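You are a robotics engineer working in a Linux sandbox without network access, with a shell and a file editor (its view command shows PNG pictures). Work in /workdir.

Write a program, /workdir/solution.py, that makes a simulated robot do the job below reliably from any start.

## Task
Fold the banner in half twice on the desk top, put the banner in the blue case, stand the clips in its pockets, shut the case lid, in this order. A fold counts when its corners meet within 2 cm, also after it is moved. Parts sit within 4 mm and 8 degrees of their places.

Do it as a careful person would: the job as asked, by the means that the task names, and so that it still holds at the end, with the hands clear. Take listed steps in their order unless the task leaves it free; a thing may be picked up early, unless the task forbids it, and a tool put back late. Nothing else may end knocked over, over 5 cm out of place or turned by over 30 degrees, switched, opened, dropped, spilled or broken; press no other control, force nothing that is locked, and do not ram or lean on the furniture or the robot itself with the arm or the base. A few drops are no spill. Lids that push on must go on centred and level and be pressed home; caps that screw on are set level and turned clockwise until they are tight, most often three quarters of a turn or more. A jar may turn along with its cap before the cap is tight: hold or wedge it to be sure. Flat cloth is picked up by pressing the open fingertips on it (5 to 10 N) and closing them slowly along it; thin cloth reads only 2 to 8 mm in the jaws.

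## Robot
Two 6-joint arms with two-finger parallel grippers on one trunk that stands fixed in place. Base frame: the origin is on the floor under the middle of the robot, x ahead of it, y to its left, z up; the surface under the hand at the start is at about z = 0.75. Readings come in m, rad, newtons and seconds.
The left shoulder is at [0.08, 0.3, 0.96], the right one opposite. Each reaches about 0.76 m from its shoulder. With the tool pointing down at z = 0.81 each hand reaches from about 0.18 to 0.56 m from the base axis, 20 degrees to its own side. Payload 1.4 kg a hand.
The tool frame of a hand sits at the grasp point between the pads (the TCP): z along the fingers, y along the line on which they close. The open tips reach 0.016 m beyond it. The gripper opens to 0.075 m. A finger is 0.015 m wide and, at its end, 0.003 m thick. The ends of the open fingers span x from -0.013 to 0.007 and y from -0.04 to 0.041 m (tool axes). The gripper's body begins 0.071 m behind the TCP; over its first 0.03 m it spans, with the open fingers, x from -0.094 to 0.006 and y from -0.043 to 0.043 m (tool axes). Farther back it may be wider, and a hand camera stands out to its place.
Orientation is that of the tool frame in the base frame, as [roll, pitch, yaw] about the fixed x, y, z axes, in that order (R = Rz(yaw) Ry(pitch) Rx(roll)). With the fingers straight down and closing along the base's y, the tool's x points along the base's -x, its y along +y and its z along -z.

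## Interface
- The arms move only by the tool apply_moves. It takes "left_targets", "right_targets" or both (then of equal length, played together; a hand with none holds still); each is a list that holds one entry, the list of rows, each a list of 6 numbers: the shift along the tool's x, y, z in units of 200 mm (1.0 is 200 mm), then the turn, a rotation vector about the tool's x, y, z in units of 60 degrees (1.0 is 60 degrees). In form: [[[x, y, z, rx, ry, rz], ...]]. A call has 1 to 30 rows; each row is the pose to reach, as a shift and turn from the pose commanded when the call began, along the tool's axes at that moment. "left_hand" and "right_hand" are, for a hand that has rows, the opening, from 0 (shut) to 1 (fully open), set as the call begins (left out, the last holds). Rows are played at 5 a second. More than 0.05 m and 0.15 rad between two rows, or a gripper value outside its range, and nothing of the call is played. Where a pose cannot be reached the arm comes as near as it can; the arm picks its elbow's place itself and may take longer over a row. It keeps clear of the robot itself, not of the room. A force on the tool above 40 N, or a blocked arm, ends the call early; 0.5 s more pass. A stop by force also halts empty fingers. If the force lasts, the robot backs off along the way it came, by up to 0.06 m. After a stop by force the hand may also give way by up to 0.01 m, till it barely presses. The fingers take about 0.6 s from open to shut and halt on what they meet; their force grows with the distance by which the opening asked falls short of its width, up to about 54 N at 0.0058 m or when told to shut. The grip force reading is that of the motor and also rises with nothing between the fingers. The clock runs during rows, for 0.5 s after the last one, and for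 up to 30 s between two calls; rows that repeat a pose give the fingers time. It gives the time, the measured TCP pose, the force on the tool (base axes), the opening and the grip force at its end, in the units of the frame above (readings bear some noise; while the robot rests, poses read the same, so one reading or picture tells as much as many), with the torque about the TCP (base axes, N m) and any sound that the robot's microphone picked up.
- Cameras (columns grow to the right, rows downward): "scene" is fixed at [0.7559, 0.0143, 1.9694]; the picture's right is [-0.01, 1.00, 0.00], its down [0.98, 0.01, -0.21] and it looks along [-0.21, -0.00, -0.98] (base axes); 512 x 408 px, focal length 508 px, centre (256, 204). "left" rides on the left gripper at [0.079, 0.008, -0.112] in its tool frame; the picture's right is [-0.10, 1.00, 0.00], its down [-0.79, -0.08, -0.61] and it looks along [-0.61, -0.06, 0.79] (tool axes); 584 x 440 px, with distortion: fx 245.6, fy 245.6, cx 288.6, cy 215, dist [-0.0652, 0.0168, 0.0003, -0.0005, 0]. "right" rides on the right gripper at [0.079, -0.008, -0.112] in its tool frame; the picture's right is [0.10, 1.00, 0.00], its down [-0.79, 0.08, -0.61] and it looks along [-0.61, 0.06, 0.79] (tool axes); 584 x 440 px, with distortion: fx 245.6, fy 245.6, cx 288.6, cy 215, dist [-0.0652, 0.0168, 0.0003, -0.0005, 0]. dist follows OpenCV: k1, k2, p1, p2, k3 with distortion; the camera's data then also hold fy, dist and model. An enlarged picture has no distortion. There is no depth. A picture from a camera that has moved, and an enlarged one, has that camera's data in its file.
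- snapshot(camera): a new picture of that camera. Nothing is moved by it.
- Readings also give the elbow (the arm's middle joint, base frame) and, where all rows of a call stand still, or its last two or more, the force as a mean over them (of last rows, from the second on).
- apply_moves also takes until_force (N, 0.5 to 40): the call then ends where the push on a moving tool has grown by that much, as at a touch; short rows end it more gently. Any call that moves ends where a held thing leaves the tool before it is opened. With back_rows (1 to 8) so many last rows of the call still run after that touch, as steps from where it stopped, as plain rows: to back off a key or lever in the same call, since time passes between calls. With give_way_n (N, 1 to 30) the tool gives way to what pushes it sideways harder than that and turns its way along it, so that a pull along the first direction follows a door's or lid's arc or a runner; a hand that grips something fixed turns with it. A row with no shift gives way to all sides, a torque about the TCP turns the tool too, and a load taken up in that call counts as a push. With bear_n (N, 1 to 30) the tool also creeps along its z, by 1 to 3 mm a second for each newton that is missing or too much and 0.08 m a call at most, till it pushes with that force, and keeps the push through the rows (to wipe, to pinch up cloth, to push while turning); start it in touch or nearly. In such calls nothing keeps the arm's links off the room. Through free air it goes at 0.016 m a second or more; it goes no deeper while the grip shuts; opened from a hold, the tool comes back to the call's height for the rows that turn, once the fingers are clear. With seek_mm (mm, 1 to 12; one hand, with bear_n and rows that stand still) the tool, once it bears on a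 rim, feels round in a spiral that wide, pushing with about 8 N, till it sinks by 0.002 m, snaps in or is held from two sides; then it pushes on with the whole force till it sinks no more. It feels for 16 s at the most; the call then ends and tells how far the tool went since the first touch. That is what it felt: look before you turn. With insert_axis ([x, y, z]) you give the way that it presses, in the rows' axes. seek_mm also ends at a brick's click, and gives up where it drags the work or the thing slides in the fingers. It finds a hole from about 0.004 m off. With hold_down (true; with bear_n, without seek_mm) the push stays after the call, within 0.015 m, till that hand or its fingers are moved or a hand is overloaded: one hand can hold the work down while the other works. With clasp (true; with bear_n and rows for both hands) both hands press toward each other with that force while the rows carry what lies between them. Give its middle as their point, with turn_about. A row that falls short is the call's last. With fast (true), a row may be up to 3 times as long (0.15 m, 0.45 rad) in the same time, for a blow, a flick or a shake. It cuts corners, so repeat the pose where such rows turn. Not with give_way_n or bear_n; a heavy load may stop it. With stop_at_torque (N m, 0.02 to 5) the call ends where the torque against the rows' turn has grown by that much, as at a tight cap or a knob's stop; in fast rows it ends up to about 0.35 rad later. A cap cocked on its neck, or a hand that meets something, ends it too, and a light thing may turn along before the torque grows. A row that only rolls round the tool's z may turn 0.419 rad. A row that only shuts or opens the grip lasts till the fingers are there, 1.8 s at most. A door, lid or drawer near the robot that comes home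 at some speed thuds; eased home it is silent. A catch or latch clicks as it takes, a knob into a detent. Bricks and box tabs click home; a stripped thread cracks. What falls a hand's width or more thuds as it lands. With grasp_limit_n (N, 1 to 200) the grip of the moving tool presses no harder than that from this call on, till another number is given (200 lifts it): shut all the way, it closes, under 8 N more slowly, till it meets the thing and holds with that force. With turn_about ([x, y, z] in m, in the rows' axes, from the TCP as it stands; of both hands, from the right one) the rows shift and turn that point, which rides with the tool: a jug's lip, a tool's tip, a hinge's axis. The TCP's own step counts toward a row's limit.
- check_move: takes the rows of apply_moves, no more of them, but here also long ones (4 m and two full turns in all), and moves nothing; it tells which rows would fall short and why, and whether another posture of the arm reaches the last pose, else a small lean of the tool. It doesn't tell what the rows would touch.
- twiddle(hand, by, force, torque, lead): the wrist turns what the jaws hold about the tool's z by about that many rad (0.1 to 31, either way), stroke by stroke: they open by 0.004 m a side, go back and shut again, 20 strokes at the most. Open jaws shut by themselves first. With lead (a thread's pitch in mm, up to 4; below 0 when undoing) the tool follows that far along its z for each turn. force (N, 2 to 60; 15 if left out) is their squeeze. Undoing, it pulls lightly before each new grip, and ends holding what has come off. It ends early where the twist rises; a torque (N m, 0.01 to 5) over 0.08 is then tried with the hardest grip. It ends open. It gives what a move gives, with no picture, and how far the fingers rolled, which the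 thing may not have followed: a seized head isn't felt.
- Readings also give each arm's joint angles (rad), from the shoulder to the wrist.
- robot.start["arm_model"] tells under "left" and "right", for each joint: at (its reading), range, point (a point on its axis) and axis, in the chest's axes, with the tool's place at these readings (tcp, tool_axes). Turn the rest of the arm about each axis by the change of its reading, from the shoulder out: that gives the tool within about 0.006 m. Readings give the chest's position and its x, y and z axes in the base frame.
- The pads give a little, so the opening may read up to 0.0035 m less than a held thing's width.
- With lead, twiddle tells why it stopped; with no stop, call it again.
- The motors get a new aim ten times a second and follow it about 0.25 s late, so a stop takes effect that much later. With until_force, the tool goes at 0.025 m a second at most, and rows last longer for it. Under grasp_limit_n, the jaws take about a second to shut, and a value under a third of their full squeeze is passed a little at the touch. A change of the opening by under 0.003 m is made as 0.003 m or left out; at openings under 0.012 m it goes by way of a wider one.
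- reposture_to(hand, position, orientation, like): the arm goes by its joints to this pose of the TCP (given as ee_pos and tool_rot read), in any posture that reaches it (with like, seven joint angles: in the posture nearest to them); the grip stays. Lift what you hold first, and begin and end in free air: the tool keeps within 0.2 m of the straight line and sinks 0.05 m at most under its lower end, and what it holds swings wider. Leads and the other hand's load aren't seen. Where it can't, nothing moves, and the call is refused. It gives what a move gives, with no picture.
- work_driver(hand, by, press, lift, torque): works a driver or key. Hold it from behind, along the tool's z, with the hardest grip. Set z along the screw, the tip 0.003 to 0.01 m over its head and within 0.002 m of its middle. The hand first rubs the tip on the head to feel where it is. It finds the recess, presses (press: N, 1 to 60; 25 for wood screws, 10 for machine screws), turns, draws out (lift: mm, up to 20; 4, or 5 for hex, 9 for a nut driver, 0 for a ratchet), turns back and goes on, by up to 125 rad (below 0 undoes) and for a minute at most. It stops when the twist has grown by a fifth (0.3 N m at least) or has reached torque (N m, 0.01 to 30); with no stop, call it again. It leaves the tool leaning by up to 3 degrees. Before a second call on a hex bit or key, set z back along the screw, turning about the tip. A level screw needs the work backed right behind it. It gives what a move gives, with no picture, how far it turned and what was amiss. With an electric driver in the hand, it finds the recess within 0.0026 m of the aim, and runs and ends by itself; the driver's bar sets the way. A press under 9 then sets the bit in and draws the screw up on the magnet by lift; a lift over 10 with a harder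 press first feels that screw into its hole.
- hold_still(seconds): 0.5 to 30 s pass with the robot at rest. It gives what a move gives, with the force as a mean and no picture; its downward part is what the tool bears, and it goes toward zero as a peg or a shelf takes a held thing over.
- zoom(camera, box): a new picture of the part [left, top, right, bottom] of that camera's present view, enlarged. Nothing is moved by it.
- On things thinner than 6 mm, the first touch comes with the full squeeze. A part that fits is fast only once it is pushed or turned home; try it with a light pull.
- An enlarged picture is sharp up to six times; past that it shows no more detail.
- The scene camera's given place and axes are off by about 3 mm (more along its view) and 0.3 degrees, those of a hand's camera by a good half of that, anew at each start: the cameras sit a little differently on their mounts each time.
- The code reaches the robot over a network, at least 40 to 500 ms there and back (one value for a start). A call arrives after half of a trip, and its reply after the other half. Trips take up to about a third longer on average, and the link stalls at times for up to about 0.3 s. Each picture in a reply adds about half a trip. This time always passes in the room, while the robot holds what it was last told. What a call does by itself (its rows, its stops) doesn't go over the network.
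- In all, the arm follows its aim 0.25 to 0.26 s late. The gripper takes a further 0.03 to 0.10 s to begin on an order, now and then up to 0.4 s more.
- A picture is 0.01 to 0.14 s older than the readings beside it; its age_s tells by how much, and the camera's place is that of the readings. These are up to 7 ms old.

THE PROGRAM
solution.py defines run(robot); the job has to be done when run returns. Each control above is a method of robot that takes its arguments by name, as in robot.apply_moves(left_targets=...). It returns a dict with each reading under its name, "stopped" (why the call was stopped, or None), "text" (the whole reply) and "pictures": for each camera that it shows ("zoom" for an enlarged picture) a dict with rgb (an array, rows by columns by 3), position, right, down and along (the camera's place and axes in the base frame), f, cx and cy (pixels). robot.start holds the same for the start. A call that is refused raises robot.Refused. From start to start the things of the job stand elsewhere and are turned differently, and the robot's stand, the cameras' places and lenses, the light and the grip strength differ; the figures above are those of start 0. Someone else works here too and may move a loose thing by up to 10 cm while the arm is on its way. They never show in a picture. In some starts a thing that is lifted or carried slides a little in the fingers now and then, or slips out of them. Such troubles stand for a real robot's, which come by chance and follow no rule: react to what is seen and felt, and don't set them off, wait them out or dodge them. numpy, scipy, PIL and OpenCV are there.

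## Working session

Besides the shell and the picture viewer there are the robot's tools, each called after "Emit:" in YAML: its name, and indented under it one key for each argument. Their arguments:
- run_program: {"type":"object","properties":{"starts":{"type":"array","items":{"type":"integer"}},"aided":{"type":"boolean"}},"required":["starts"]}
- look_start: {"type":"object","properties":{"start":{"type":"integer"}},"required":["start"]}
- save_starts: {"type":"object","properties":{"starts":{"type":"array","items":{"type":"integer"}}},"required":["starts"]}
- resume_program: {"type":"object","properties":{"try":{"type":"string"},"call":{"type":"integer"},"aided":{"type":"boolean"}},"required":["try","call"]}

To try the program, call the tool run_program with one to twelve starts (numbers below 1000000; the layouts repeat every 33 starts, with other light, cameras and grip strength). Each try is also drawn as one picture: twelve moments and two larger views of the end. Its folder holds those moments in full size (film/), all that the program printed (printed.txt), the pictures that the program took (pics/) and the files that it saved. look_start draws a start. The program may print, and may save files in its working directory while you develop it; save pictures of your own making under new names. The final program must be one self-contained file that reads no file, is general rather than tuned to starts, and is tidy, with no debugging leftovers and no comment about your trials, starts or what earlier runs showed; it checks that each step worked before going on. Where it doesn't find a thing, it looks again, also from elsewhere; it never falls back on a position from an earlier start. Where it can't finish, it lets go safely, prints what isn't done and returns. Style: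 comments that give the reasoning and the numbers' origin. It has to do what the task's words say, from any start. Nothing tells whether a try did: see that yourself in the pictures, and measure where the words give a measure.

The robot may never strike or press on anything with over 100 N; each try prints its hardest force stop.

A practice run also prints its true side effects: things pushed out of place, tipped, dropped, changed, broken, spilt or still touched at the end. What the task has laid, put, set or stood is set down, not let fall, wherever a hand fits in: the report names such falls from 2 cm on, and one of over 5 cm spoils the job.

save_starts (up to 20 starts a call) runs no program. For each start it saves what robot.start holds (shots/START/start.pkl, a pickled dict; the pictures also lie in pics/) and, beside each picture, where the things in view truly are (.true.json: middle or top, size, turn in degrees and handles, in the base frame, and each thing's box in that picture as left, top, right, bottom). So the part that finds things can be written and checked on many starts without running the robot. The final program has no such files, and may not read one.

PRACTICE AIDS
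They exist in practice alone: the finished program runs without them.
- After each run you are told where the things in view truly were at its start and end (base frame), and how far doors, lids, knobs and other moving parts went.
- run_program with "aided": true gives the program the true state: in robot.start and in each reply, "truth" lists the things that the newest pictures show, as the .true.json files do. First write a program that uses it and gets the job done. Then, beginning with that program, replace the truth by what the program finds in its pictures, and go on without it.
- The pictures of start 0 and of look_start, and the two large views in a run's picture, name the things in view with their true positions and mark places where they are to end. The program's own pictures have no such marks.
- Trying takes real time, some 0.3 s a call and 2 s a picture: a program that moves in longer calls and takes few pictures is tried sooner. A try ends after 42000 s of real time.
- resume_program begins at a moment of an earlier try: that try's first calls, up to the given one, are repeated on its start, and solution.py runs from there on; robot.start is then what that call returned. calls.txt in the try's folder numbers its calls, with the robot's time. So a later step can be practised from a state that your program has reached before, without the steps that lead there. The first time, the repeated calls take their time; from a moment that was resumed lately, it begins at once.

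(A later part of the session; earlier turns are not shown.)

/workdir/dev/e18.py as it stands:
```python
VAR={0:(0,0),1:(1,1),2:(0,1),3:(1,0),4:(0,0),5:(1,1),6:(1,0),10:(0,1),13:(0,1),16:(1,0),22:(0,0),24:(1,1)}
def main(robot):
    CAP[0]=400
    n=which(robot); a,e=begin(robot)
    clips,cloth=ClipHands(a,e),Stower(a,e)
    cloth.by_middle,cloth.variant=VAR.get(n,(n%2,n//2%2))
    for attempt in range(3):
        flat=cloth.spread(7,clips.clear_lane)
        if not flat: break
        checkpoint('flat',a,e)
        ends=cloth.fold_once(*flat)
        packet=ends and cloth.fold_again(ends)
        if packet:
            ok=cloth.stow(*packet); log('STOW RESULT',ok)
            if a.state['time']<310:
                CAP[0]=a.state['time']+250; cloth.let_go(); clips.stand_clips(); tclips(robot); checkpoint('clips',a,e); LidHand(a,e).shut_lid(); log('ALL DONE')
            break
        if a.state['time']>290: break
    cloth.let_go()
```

```bash
cd /workdir && grep -A28 "def pinch" src_v1/50_cloth.py | head -70; sed -n '/def take_diagonal/,/def /p;/def hang_and_lay/,/^    def [a-z_]*(/p' src_v1/55_spread.py | head -80
```

```text
    def pinch_choices(self, hand, tip, slack=1.0, opening=0.04, layers=1, later=None):
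        """The pinches that the arm can make at a tip, best first.

        slack tells how freely the closing line may be turned; later is a place and a turn to which the grip has to go.
        """
        out, choices = outward(hand, tip.place), []
        # A blunt tip is gathered from its point inward; a narrow one is simply taken between the fingers.
        best = bearing(tip.inward) + (np.pi / 2 if tip.angle > NARROW else 0)
        for off in np.radians(np.arange(-180, 180, 10)):
            yaw = out + wrap(best + off - out)
            if abs(yaw - out) > MOST_TWIST or abs(wrap(off, np.pi)) > 2 * slack:
                continue
            cost = abs(wrap(off, np.pi)) / slack + 0.2 * abs(yaw - out)
            if later:
                cost += 8 * max(0.0, abs(wrap(yaw + later[1] - outward(hand, later[0]))) - MOST_TWIST + 0.05)
            for tilt in np.arange(0, 0.81, 0.1):
                pinch = Pinch(hand, tip, yaw, tilt, opening, layers * LAYER)
                if min(joint_room(hand, *pinch.pose(-0.015, shut=1)), joint_room(hand, *pinch.pose(0.04))) > 0.08:
                    pinch.cost = cost + tilt / 0.4
                    choices.append(pinch)
        return [pinch for pinch in sorted(choices, key=lambda pinch: pinch.cost)[:60]
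                if self.case.clearance(hand, pinch.pose(0)) > 0.01 and off_trunk(hand, pinch.pose(0)) > 0.005
                and min(self.case.clearance(hand, pinch.pose(rise), walls=False) for rise in (0, 0.1)) > 0.03]

    @staticmethod
    def pair_of(left, right):
        """The best two of the hands' choices that leave room between the arms, or None."""
        for pair in sorted(product(left, right), key=lambda pair: pair[0].cost + pair[1].cost)[:900]:
            if all(between_arms({p.hand: p.pose(rise, shut=1) for p in pair}) > 0.012 for rise in (0, 0.05)):
--
    def pinch(self, pinches, flat=False):
        """Make these pinches; one that comes up empty is made once more, larger. Returns whether all hold.

        On flat cloth the hand's own camera finds the corner anew, and each pinch notes where on the cloth it holds.
        """
        arms, open_hands = self.arms, list(pinches)
        self.travel({p.hand: p.pose(0.04) for p in pinches}, {p.hand: p.opening for p in pinches}, 0.12, wait=1)
        for _ in range(2):
            for p in open_hands if flat else ():
                corner = self.eyes.corner(p.hand, p.tip, 0.025, p.stack)
                if corner is None:
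                    return False
                p.tip = corner
            self._press_and_close(open_hands)
            open_hands = [p for p in open_hands if not self.holds(p.hand)]
            if not open_hands:
                return True
            for p in open_hands:
                vars(p).update(vars(Pinch(p.hand, p.tip, p.yaw, p.tilt, p.opening + 0.015, p.stack)))
                p.inset = p.inset + (0 if flat else 0.008) * p.tip.inward
            arms.follow({p.hand: [p.pose(0.04)] for p in open_hands}, 0.1, {p.hand: p.opening for p in open_hands}, wait=2)
        return False

    def _press_and_close(self, pinches):
        arms = self.arms
        arms.follow({p.hand: [p.pose(0.012)] for p in pinches}, 0.1, wait=1)
        # Going on the same way, the joints keep the same lag, so what is off here can be taken out on the way down.
        shifts = {p.hand: (p.pose(0.012)[0] - arms.pose(p.hand)[0])[:2] for p in pinches}
        arms.follow({p.hand: [p.pose(-PINCH_DEPTH, shifts[p.hand])] for p in pinches}, 0.07)
    def take_diagonal(self, view):
        """Hung by a corner, the banner's lowest point is the opposite one: lay that down and take it too."""
        arms = self.arms
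        tips = sorted(view.tips or [view.tip_toward([-1, 0])], key=lambda tip: tip.angle - 5 * norm(tip.place - view.middle))
        choices = [(choice, tip) for tip in tips[:4] for choice in self.pinch_choices("left", tip)[:1]]
        if not choices:
            return self.fetch(view)
        pinch, _ = min(choices, key=lambda c: 0.3 * c[0].cost + c[1].angle - 5 * norm(c[1].place - view.middle))
        if not self.pinch([pinch]):
            return False
        x, y = self.edge + 0.1, max(self.case.place[1] + 0.17, -0.15)
        path = [((pinch.tip.place + [x, y + 0.2]) / 2, 0.3), ((x, y), 0.52), ((x, y + 0.1), 0.43), ((x, y + 0.27), 0.28),
                ((x, y + 0.39), 0.19)]
        path = [fingertips_at("left", at(*station), tool(outward("left", station[0]))) for station in path]
        if arms.go("left", *path[:2], speed=0.3, wait=2) or not self.shake({"left": np.array([0.0, 0.05, -0.06])}):
            return False
        dbg_hung(self, 'single')
        if arms.go("left", *path[2:], speed=0.3) or not self.holds("left"):
            return False
        view = self.eyes.banner()
        dbg_view(view, self)
        if not view.found:
            return False
        return self.pinch_any(self.pinch_choices("right", view.tip_toward(unit(view.middle - path[-1][0][:2]) + [0, -1])))

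    def pinch_any(self, choices):
    def hang_and_lay(self, least):
        """Hang the banner taut, shake it and lay it out. Returns the lane and the length of what was held, or None.

        least is the shortest that this can be.
        """
        arms = self.arms
        slant = bearing(arms.aim["left"][0] - arms.aim["right"][0]) - np.pi / 2
        # Hands that point nearly along their arms take least room; a twisted grip does no harm at this stage.
        axes = {hand: tool(np.clip(wrap(yaw_of(arms.aim[hand][1]) - slant) + 0.4 * SIDE[hand], -0.7, 0.7) - 0.4 * SIDE[hand])
                for hand in HANDS}
        drops = {SHORT: LONG - GRIP_INSET, LONG: SHORT - GRIP_INSET, DIAGONAL: LONG * SHORT / DIAGONAL}
        grasp = Grasp(axes, min(self.span() - 0.01, least - 0.09), drops[least])
        lane = self.lanes(least, 0.06, 0.2)[0]
        if not self.hang(grasp, lane):
            return None
        grasp.span = max(grasp.span, least - 0.14)
        # The arms are soft: where the hands no longer follow, the cloth is taut.
        while grasp.span < DIAGONAL + 0.02 and self.span() > grasp.span - 0.016 - 0.2 * (grasp.span <= least - 0.14):
            grasp.span += 0.025
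            if not self.carry([grasp.poses(lane, -HANG_BACK, grasp.drop + 0.06)], 0.1):
                return None
        grasp.span = self.span() - 0.005
        held = min(drops, key=lambda length: abs(length - 2 * GRIP_INSET - grasp.span))
        log('taut', mm(grasp.span), 'held', held)
        grasp.drop, far = drops[held], 0.22
        stations = grasp.stations(far) + [(far, 0.012)]
        lane = self.lane_for(grasp, self.lanes(grasp.span + 2 * GRIP_INSET, 0.04 if held == DIAGONAL else 0.07, far), stations[-2:])
        if not (self.carry([grasp.poses(lane, -HANG_BACK, grasp.drop + 0.07)]) and self.shake_out(lane)):
            return None
        dbg_hung(self, 'shaken')
        return (lane, held) if self.carry([grasp.poses(lane, *station) for station in stations], 0.17) else None

    def spread(self, rounds, make_room):
```

```bash
cd /workdir && f(){ awk -F'[][|]' -v a=$2 -v b=$3 '$2>=a&&$2<=b' runs/024_start$1/log.txt | grep -vE "cal |clips|sight|pick|put|checkpoint" | sed -E 's/\|[0-9]+\]/]/; s/STOP apply_moves stopped in //; s/; the commanded.*//; s/\(the readings.*//' | cut -c1-190; }; f 3 126 290; echo; f 4 243 262; echo; f 16 100 117; f 10 171 186; f 24 274 281; f 2 140 144; grep NARROW src_v1/50_cloth.py | head -1
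```

```text
[127.0] taut 351 held 0.4 lags [8,21]
[127.0] lane [356,142] -0.15 cost 2.8
[133.7]    shaken corners-left [[0,0,0],[1,2,-7],[-4,-33,-2],[-9,-20,-24]]
[138.0] row 1 (left hand): the arm was blocked
[142.3] row 14 (left hand): the arm was blocked
[146.3] row 2 (left hand): the arm was blocked
[147.8] row 2 (left hand): the arm was blocked
[149.3]   ban  [[683,326,15],[638,292,1],[620,-72,13],[404,97,1]] 0.57 30 [58,365,275,361]
[149.3] edges [('[687,330]', '[407,89]', '369'), ('[407,89]', '[619,-77]', '269')]
[149.3] ROUND edge 0.4
[156.9] row 1 (left hand): the held thing left the tool
[159.0] row 1 (left hand): the held thing left the tool
[160.0] pinch l [407,89] ang 99 yaw -88 tilt 0.0 askew 0  press 3,4,8 shut -11,6,7 up -11,6,7 gap 0.022
[160.0] pinch r [619,-77] ang 93 yaw 29 tilt 0.5 askew 0  press 1,1,4 shut -4,-5,6 up -4,-5,6 gap 0.0227
[164.8]   ban  [[682,327,16],[638,291,1],[621,-69,24],[396,97,1]] 0.59 30 [59,361,281,367]
[164.8] edges [('[686,331]', '[415,115]', '347'), ('[400,88]', '[622,-71]', '273')]
[164.8] ROUND edge 0.4
[176.3] pinch l [400,88] ang 109 yaw -86 tilt 0.0 askew 0  press -2,-2,7 shut 43,-2,7 up 37,-0,25 gap 0.002
[176.3] pinch r [622,-71] ang 104 yaw 38 tilt 0.6 askew 0  press -1,-2,4 shut 30,-18,5 up 35,0,13 gap 0.0018
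[183.0] taut 232 held 0.3 lags [0,2,9,30]
[183.0] lane [326,55] 0.0 cost 2.1
[188.7]    shaken corners-left [[0,3,-40],[4,-24,-39],[1,-26,1],[-1,-1,-1]]
[196.8] row 14 (left hand): the arm was blocked
[200.8]   ban  [[259,194,6],[282,-84,1],[674,-75,6],[645,188,16]] 0.94 16 [279,392,265,386]
[200.8] edge [261,190] [280,-92] off -17 bends 3 missing [3,4]
[213.4] pinch l [461,200] ang 180 yaw -87 tilt 0.0 askew 90  press 1,0,7 shut 6,2,6 up 3,-1,31 gap 0.002
[213.4] pinch r [480,-86] ang 180 yaw 92 tilt 0.0 askew 90  press 1,1,0 shut 5,-0,-0 up -2,-1,19 gap 0.002
[213.4] lane [371,108] -0.3 cost 1.5
[227.3]    hang corners-left [[-2,5,-18],[-10,-22,-22],[-9,-26,-22],[-2,0,-21]]
[231.4]   tips [('[[180,123,2]]', None, -91, 0.03), ('[[191,-126,13]]', None, 88, 0.08)]
[231.4]    down [[54,177,5],[8,-104,1],[11,-142,1],[42,123,1]]
[234.7]    open [[48,174,5],[7,-103,1],[12,-142,1],[40,122,1]]
[234.7] row 15 (left hand): the arm was blocked
[239.2]   ban  [[468,260,5],[347,7,1],[340,-31,1],[445,213,1]] 0.53 17 [280,39,266,52]
[239.2] rectangle -0.43 [('[-11,159]', '8'), ('[-7,-155]', '3'), ('[173,159]', '1'), ('[190,-135]', '6')]
[239.2] FOLD1 true 52 top-bottom l,r ['[1,52,4]', '[-10,37,0]'] [[-11,163,5],[-14,-117,1],[-5,-154,1],[-12,111,1]]
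[239.2]   ban  [[468,260,5],[347,7,1],[340,-31,1],[445,213,1]] 0.53 17 [280,39,266,52]
[239.2] ROUND diagonal None
[249.8] pinch l [475,250] ang 88 yaw 10 tilt 0.0 askew 0  press 3,-2,8 shut 26,4,6 up 38,1,28 gap 0.0022
[253.4] TEXT 184 left hand out of reach, approached as far as the arm can: row 3 (row 3: the arm can't take that pose from this posture; short by 0.003 m and 0.0 rad)
[269.1]   ban  [[476,167,29],[315,155,1],[297,165,8],[419,219,8]] 0.17 55 [164,22,133,80]
[269.1] ROUND diagonal None
[279.2] pinch l [481,168] ang 81 yaw 69 tilt 0.0 askew 0  press -2,2,6 shut 10,2,6 up 32,0,24 gap 0.004
[288.5]    single corners-left [[0,-1,-3],[-5,3,-21],[-3,-7,-19],[2,-2,1]]

[243.8]   ban  [[605,170,1],[650,-36,6],[336,-38,5],[357,244,1]] 0.78 28 [211,314,283,259]
[243.8] edge [353,246] [335,-36] off -18 bends 5 missing [5,3]
[243.8] plan ([('[353,246]', -4, 0), ('[335,-36]', 86, 0)], '[463,-30]', np.float64(0.6)) 1.8
[259.1]   corner l exp [353,246] got ('[-20,5]', '5')
[259.1]   corner r exp [335,-36] got ('[-2,2]', '3')
[261.9] row 1 (left hand): the held thing left the tool

[100.2] taut 349 held 0.4 lags [6,23]
[100.2] lane [415,-110] 0.45 cost 2.5
[108.1]    shaken corners-left [[-2,0,0],[1,-2,-13],[9,-34,-13],[21,-26,-5]]
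[113.6] row 1 (right hand): the force on the tool passed its limit at 40 N 
[116.0] row 3 (right hand): the force on the tool passed its limit at 40 N 
[171.6] taut 458 held 0.5 lags [1,3,5,4,8,14]
[171.6] lane [423,139] 0.3 cost 5.2
[177.7]    shaken corners-left [[15,-43,-1],[12,-31,-19],[1,-1,-2],[6,-13,-22]]
[184.4] row 1 (right hand): the force on the tool passed its limit at 40 N 
[274.2]   ban  [[540,33,14],[305,157,11],[602,396,7],[437,361,13]] 0.6 41 [266,381,169,344]
[274.2] edges [('[562,455]', '[318,199]', '354'), ('[313,153]', '[550,35]', '265')]
[274.2] ROUND edge 0.5
[279.9] row 3 (left hand): the force on the tool passed its limit at 43 N 
[143.4]   ban  [[346,306,166],[265,329,52],[284,73,1],[409,144,1]] 0.35 199 [142,262,144,240]
[143.4] TEXT 80 right hand out of reach, approached as far as the arm can: row 14 (row 14: the arm would meet the robot's body; short by 0.007 m and 0.0 rad)
NARROW = np.radians(50)
```

```bash
cd /workdir && ls && wc -l src/*.py dev/dbg.py dev/e18.py && cat src/10_motion.py
```

```text
__pycache__
dev
old
pics
runs
shots
solution.py
src
src_v1
start0
v
   377 src/10_motion.py
   109 src/20_pictures.py
   132 src/25_fitting.py
    71 src/27_models.py
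   139 src/30_bannerview.py
    62 src/35_clipview.py
   164 src/40_eyes.py
    91 src/45_calibration.py
    98 src/48_crew.py
   306 src/50_cloth.py
   155 src/55_spread.py
   160 src/60_fold.py
    62 src/65_stow.py
   266 src/70_clips.py
   106 src/80_lid.py
   163 dev/dbg.py
    19 dev/e18.py
  2480 total
from copy import copy
from functools import lru_cache
from itertools import chain, islice, product

import numpy as np
import cv2
from scipy import ndimage
from scipy.optimize import least_squares
from scipy.spatial.transform import Rotation

# ---------------------------------------------------------------------------------------------
# Geometry of the arms
# ---------------------------------------------------------------------------------------------

HANDS = ("left", "right")
SIDE = {"left": 1.0, "right": -1.0}
OTHER = {"left": "right", "right": "left"}
DESK_Z = 0.75
TIP = 0.016  # the fingertips reach this far beyond the TCP
FULL_GAP = 0.075
ROW_TIME, LONGEST_ROW = 0.2, 0.11
UP = np.array([0.0, 0.0, 1.0])
POINTING_DOWN = np.diag([-1.0, 1.0, -1.0])

# Link sizes and joint ranges, read off robot.start["arm_model"].
ARM_ROOT = {hand: np.array([0.06, 0.3 * SIDE[hand]]) for hand in HANDS}
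SHOULDER_OUT, SHOULDER_Z = 0.02, 0.96
UPPER_ARM, FOREARM, WRIST_LINK, ELBOW_ZERO = 0.264, 0.2523, 0.074, 0.240
WRIST_TO_TCP = np.array([0.0437, 0.0, 0.1664])
JOINT_LOW = np.array([-2.58, -1.536, 0.30, -1.536, -1.536, -2.059])
JOINT_HIGH = np.array([2.58, 2.059, 3.054, 1.536, 1.536, 2.059])
MOST_TWIST = 1.92  # of the hand's yaw from the arm's own direction: the last joint's range, less a margin
# Friction stops each joint short of its command; this is four fifths of that angle, so as not to overshoot.
JOINT_DRAG = np.radians([0.25, 1.0, 0.8, 0.6, 0.35, 0.6])
# Spheres (x, y, z, radius in the tool's axes) round wrist, gripper, fingers and camera, sized from pictures.
HAND_SPHERES = np.array([[-0.044, 0, -0.166, 0.045], [-0.044, 0, -0.115, 0.052], [-0.04, 0.035, -0.07, 0.035],
                         [-0.04, -0.035, -0.07, 0.035], [-0.02, 0.035, -0.03, 0.022], [-0.02, -0.035, -0.03, 0.022],
                         [-0.003, 0.025, 0.004, 0.012], [-0.003, -0.025, 0.004, 0.012], [0.035, 0, -0.125, 0.022],
                         [0.079, 0, -0.112, 0.025]])
# The robot refuses poses that it reckons too near to itself; these margins cover how its reckoning differs from the spheres.
ARM_ROOM, TRUNK_ROOM = 0.02, 0.015


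class Trouble(Exception):
    """A step failed in a way that the program cannot mend."""


def unit(v):
    return np.asarray(v, float) / (np.linalg.norm(v) + 1e-12)


def norm(v):
    return float(np.linalg.norm(v))


def wrap(angle, period=2 * np.pi):
    return (angle + period / 2) % period - period / 2


def bearing(v):
    return float(np.arctan2(v[1], v[0]))


def heading(angle):
    return np.array([np.cos(angle), np.sin(angle)])


def across(v):
    """The plane vector v turned a quarter turn to the left."""
    return np.array([-v[1], v[0]])


def at(xy, height):
    """The point this high above the desk."""
    return np.array([xy[0], xy[1], DESK_Z + height])


def turn(rotvec):
    return cv2.Rodrigues(np.asarray(rotvec, float))[0]


def yawed(yaw):
    return turn(UP * yaw)


def turn_between(a, b):
    """Rotation vector, in base axes, that takes orientation a to b."""
    return Rotation.from_matrix(b @ a.T).as_rotvec()


def tool(yaw, tilt=0.0, toward=None):
    """Fingers down, closing across the direction yaw, then swung out by tilt toward a bearing."""
    toward = yaw if toward is None else toward
    axis = np.array([np.sin(toward), -np.cos(toward), 0.0])
    return turn(axis * tilt) @ turn(UP * yaw) @ POINTING_DOWN


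def outward(hand, point):
    """The bearing of a point as seen from the arm's first joint."""
    return bearing(np.asarray(point)[:2] - ARM_ROOT[hand])


def joints_for(hand, position, axes):
    """Inverse kinematics: the six joint angles, and by how far (m) the pose is beyond the stretched arm."""
    wrist = position - axes @ WRIST_TO_TCP
    swing = outward(hand, wrist)
    local = turn(-UP * swing) @ axes
    sideways = np.arcsin(np.clip(local[1, 2], -1, 1))
    pitch = np.arctan2(local[0, 2], local[2, 2]) % (2 * np.pi)
    roll = bearing(((turn([0, pitch, 0]) @ turn([-sideways, 0, 0])).T @ local)[:, 0])
    out = norm(wrist[:2] - ARM_ROOT[hand]) - SHOULDER_OUT - WRIST_LINK * np.sin(pitch)
    up = wrist[2] - SHOULDER_Z - WRIST_LINK * np.cos(pitch)
    span = np.hypot(out, up)
    bend = np.arccos(np.clip((span**2 - UPPER_ARM**2 - FOREARM**2) / (2 * UPPER_ARM * FOREARM), -1, 1))
    shoulder = np.arctan2(out, up) - np.arctan2(FOREARM * np.sin(bend), UPPER_ARM + FOREARM * np.cos(bend))
    elbow = bend + ELBOW_ZERO
    joints = np.array([swing, shoulder, elbow, wrap(pitch - shoulder - elbow), sideways, roll])
    return joints, max(0.0, span - UPPER_ARM - FOREARM)


def pose_for(hand, joints):
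    """Forward kinematics."""
    swing, shoulder, elbow, wrist, sideways, roll = joints
    slopes = np.array([shoulder, shoulder + elbow - ELBOW_ZERO, shoulder + elbow + wrist])
    links = np.array([UPPER_ARM, FOREARM, WRIST_LINK])
    centre = np.append(ARM_ROOT[hand] + heading(swing) * (SHOULDER_OUT + links @ np.sin(slopes)),
                       SHOULDER_Z + links @ np.cos(slopes))
    axes = turn(UP * swing) @ turn([0, slopes[2], 0]) @ turn([-sideways, 0, 0]) @ turn(UP * roll)
    return centre + axes @ WRIST_TO_TCP, axes


def jacobian(hand, joints):
    """Shift and turn of the tool (rows) for each joint (columns)."""
    position, axes = pose_for(hand, joints)
    nudged = [pose_for(hand, joints + 1e-5 * step) for step in np.eye(6)]
    return np.array([np.append(p - position, turn_between(axes, r)) for p, r in nudged]).T / 1e-5


def joint_room(hand, position, axes):
    """How far (rad) the joint nearest to a limit stays from it at this pose; below 0 if out of reach."""
    joints, beyond = joints_for(hand, position, axes)
    return float(np.minimum(joints - JOINT_LOW, JOINT_HIGH - joints).min()) - 10 * beyond


def blend(a, b, share):
    return a[0] + (b[0] - a[0]) * share, turn(turn_between(a[1], b[1]) * share) @ a[1]


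def stride(a, b):
    """The distance between two poses; as in a row's limits, 3 rad count as a metre."""
    return max(norm(b[0] - a[0]), norm(turn_between(a[1], b[1])) / 3)


def within_reach(hand, pose):
    """The pose, with the fingers swung outward as far as it takes to keep the joints off their limits."""
    point, axes = pose
    pivot = np.append(-across(heading(outward(hand, point))), 0)
    best, most = pose, -np.inf
    for tilt in np.arange(0, 1.2, 0.03):
        leaning = turn(pivot * tilt) @ axes
        room = joint_room(hand, point, leaning)
        if room > 0.05:
            return point, leaning
        if room > most + 0.01:
            best, most = (point, leaning), room
    return best


def swung(hand, a, b, share):
    """A pose between a and b on an arc round the arm's root, on which no joint turns the long way round."""
    polar = [np.array([outward(hand, p), norm(p[:2] - ARM_ROOT[hand]), p[2]]) for p, _ in (a, b)]
    swing, radius, z = polar[0] + share * (polar[1] - polar[0])
    joints = [joints_for(hand, *pose)[0] for pose in (a, b)]
    axes = pose_for(hand, joints[0] + share * (joints[1] - joints[0]))[1]
    return np.append(ARM_ROOT[hand] + radius * heading(swing), z), axes


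def arm_spheres(hand, pose):
    """Middles and radii of spheres that hold the arm from the middle of the upper arm on."""
    point, axes = pose
    swing, shoulder, elbow, wrist = joints_for(hand, point, axes)[0][:4]

    def along(slope):
        return np.append(np.sin(slope) * heading(swing), np.cos(slope))

    joint = np.append(ARM_ROOT[hand] + SHOULDER_OUT * heading(swing), SHOULDER_Z) + UPPER_ARM * along(shoulder)
    forearm = joint + np.outer(np.linspace(0, FOREARM, 5), along(shoulder + elbow - ELBOW_ZERO))
    motor = point - axes @ WRIST_TO_TCP + 0.055 * along(shoulder + elbow + wrist - np.pi / 2)
    middles = np.vstack([forearm, motor, point + HAND_SPHERES[:, :3] @ axes.T, joint - 0.1 * along(shoulder)])
    return middles, np.concatenate([[0.065] + [0.05] * 4, [0.042], HAND_SPHERES[:, 3], [0.045]])


def between_arms(poses):
    """How far the two arms stay from each other."""
    (left, left_radii), (right, right_radii) = (arm_spheres(hand, poses[hand]) for hand in HANDS)
    return float((np.linalg.norm(left[:, None] - right, axis=-1) - left_radii[:, None] - right_radii).min())


def off_trunk(hand, pose):
    """How far the hand stays from the beam that carries the arms, whose size is that which check_move keeps off."""
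    middles, radii = arm_spheres(hand, pose)
    return float((np.linalg.norm(np.maximum(np.abs(middles) - [0.166, 0.44, 0.871], 0), axis=1) - radii).min())


def yaw_of(axes):
    """The yaw that tool() was given, for a tool that leans by less than a quarter turn."""
    lean = np.cross(axes[:, 2], -UP)
    return bearing(turn(unit(lean) * np.arccos(np.clip(-axes[2, 2], -1, 1))) @ -axes[:, 0])


def upright(hand, point, yaw=None, room=0.15):
    """The pose at a point with the fingers as near to vertical as the reach allows."""
    point, out = np.array(point, float), outward(hand, point)
    yaw = out if yaw is None else out + np.clip(wrap(yaw - out), -1.8, 1.8)
    poses = [(point, tool(yaw, tilt, out)) for tilt in np.arange(0, 1.6, 0.04)]
    rooms = [min(joint_room(hand, *pose), room) for pose in poses]
    return poses[int(np.argmax(rooms))]


def fingertips(pose):
    return pose[0] + TIP * pose[1][:, 2]


def fingertips_at(hand, point, axes):
    """The pose with the fingertips at a point, its axes turned and swung outward no more than the joints require."""
    out = outward(hand, point)
    twist = wrap(yaw_of(axes) - out)
    axes = yawed(np.clip(twist, -MOST_TWIST, MOST_TWIST) - twist) @ axes
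    best, most = None, -np.inf
    for tilt in np.arange(0, 1.6, 0.04):
        leaning = turn(np.append(-across(heading(out)), 0) * tilt) @ axes
        pose = point - TIP * leaning[:, 2], leaning
        room = joint_room(hand, *pose)
        if room > 0.11:
            return pose
        if room > most + 0.01:
            best, most = pose, room
    return best


def both_at(places, axes):
    """Poses for both hands' fingertips at these places, leaning apart as far as the arms need room."""
    pivot = np.append(across(unit((places["left"] - places["right"])[:2])), 0)
    best, most = None, -np.inf
    for lean in np.arange(0, 0.71, 0.1):
        poses = {hand: fingertips_at(hand, places[hand], turn(pivot * lean * SIDE[hand]) @ axes[hand]) for hand in HANDS}
        room = between_arms(poses)
        if room > ARM_ROOM:
            return poses
        if room > most:
            best, most = poses, room
    return best


class Arms:
    """Moves the hands to true poses in the base frame, making up for the joints' zero errors and friction."""

    def __init__(self, robot):
        self.robot = robot
        self.state = robot.start
        self.zero_error = {hand: np.zeros(6) for hand in HANDS}
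        self.sent, self.aim, self.lead = {}, {}, {}
        self.clicks, self.adrift = 0, set()
        for hand in HANDS:
            self.take_reading_as_aim(hand)

    def reading(self, hand):
        axes = Rotation.from_euler("xyz", self.state[hand + "_tool_rot"]).as_matrix()
        return np.array(self.state[hand + "_ee_pos"]), axes

    def joints(self, hand):
        return joints_for(hand, *self.reading(hand))[0] + self.zero_error[hand]

    def pose(self, hand):
        return pose_for(hand, self.joints(hand))

    def gap(self, hand):
        return self.state[hand + "_finger_gap"]

    def set_zero_error(self, hand, zero_error):
        self.aim[hand] = pose_for(hand, joints_for(hand, *self.aim[hand])[0] + zero_error - self.zero_error[hand])
        self.zero_error[hand] = zero_error

    def take_reading_as_aim(self, hand):
        self.sent[hand], self.aim[hand], self.lead[hand] = self.reading(hand), self.pose(hand), np.zeros(6)

    def regain(self, hand):
        """Rows count from the commanded pose, which is unknown after a row fell short: this sets it anew, in free air."""
        if hand in self.adrift:
            point, axes = self.sent[hand]
            self.state = self.robot.reposture_to(hand=hand, position=point.tolist(), like=list(self.state[hand + "_joint angles"]),
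                                                 orientation=Rotation.from_matrix(axes).as_euler("xyz").tolist())
            self.adrift.remove(hand)

    def _commands(self, hand, poses):
        """The poses to ask for: each joint's command leads by its drag in the direction in which it moves."""
        commands, before = [], joints_for(hand, *self.aim[hand])[0]
        for pose in poses:
            joints, lead = joints_for(hand, *pose)[0], self.lead[hand]
            self.lead[hand] = np.clip(lead + 3 * (joints - before), np.minimum(lead, -JOINT_DRAG), np.maximum(lead, JOINT_DRAG))
            commands.append(pose_for(hand, np.clip(joints + self.lead[hand] - self.zero_error[hand], JOINT_LOW, JOINT_HIGH)))
            before = joints
        return commands

    def _play(self, rows, gaps=None, **options):
        """One call of apply_moves. Returns why it ended early, if it did."""
        commands = {hand: self._commands(hand, poses) for hand, poses in rows.items()}
        for hand, poses in commands.items():
            origin, axes = self.sent[hand]
            options[hand + "_targets"] = [[
                (axes.T @ (p - origin) / 0.2).tolist() + (axes.T @ turn_between(axes, r) / (np.pi / 3)).tolist()
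                for p, r in poses]]
            if max(map(stride, [self.sent[hand]] + poses, poses)) > 0.049:
                options["fast"] = True
        for hand, gap in (gaps or {}).items():
            options[hand + "_hand"] = float(np.clip(gap / FULL_GAP, 0, 1))
        self.state = self.robot.apply_moves(**options)
        self.clicks += "click" in self.state["text"]
        stopped = self.state["stopped"]
        if "out of reach" in self.state["text"]:
            stopped = "a row fell short"
            self.adrift |= set(rows)
        for hand, poses in rows.items():
            if stopped:
                self.take_reading_as_aim(hand)
            else:
                self.sent[hand], self.aim[hand] = commands[hand][-1], poses[-1]
        return stopped

    def follow(self, paths, speed=0.2, gaps=None, wait=0, **options):
        """Move the hands in step through their waypoints; speed is in m/s, or a list with one for each leg."""
        legs = len(next(iter(paths.values())))
        rows = {hand: [] for hand in paths}
        for leg, pace in enumerate(np.broadcast_to(speed, legs)):
            ends = {hand: (path[leg - 1] if leg else self.aim[hand], path[leg]) for hand, path in paths.items()}
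            count = max(1, int(np.ceil(max(stride(*pair) for pair in ends.values()) / (ROW_TIME * pace))))
            shares = np.arange(1, count + 1) / count
            if leg == legs - 1 and pace > 0.15:
                shares = np.insert(shares, -1, 1 - 0.25 / count)  # a gentle stop, as the wrist trails
            for hand, pair in ends.items():
                rows[hand] += [within_reach(hand, blend(*pair, share)) for share in shares]
        return self.play(rows, gaps, wait, **options)

    def play(self, rows, gaps=None, wait=0, **options):
        """Any number of rows; a hand that has fewer waits for the other."""
        count = max(map(len, rows.values())) + wait
        steps = {hand: [self.aim[hand]] for hand in rows}
        for index in range(count):
            ends = {hand: (steps[hand][-1], poses[min(index, len(poses) - 1)]) for hand, poses in rows.items()}
            parts = 1 + int(max(stride(*pair) for pair in ends.values()) / LONGEST_ROW)
            for hand, pair in ends.items():
                steps[hand] += [blend(*pair, part / parts) for part in range(1, parts + 1)]
        for first in range(1, len(next(iter(steps.values()))), 30):
            stopped = self._play({hand: poses[first:first + 30] for hand, poses in steps.items()}, gaps, **options)
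            if stopped:
                return stopped
        return None

    def go(self, hand, *waypoints, gap=None, **options):
        return self.follow({hand: list(waypoints)}, gaps=None if gap is None else {hand: gap}, **options)

    def grip(self, gaps, **options):
        return self.play({hand: [self.aim[hand]] for hand in gaps}, gaps, **options)

    def settle(self, hands, tolerance=0.001, tries=4):
        """Nudge the joints' commands till the hands, which must be free of contact, rest at their aims."""
        for _ in range(tries):
            off = [hand for hand in hands if stride(self.pose(hand), self.aim[hand]) > tolerance]
            if not off:
                return
            for hand in off:
                miss = joints_for(hand, *self.aim[hand])[0] - self.joints(hand)
                way = np.sign(miss)
                # A joint sticks till its command is a whole drag ahead; what it already has of that counts.
                lead = way * np.maximum(way * (self.lead[hand] + miss), 0.8 * JOINT_DRAG)
                self.lead[hand] = np.where(np.abs(miss) > 0.001, lead, self.lead[hand])
            self.play({hand: [self.aim[hand]] for hand in off})
```

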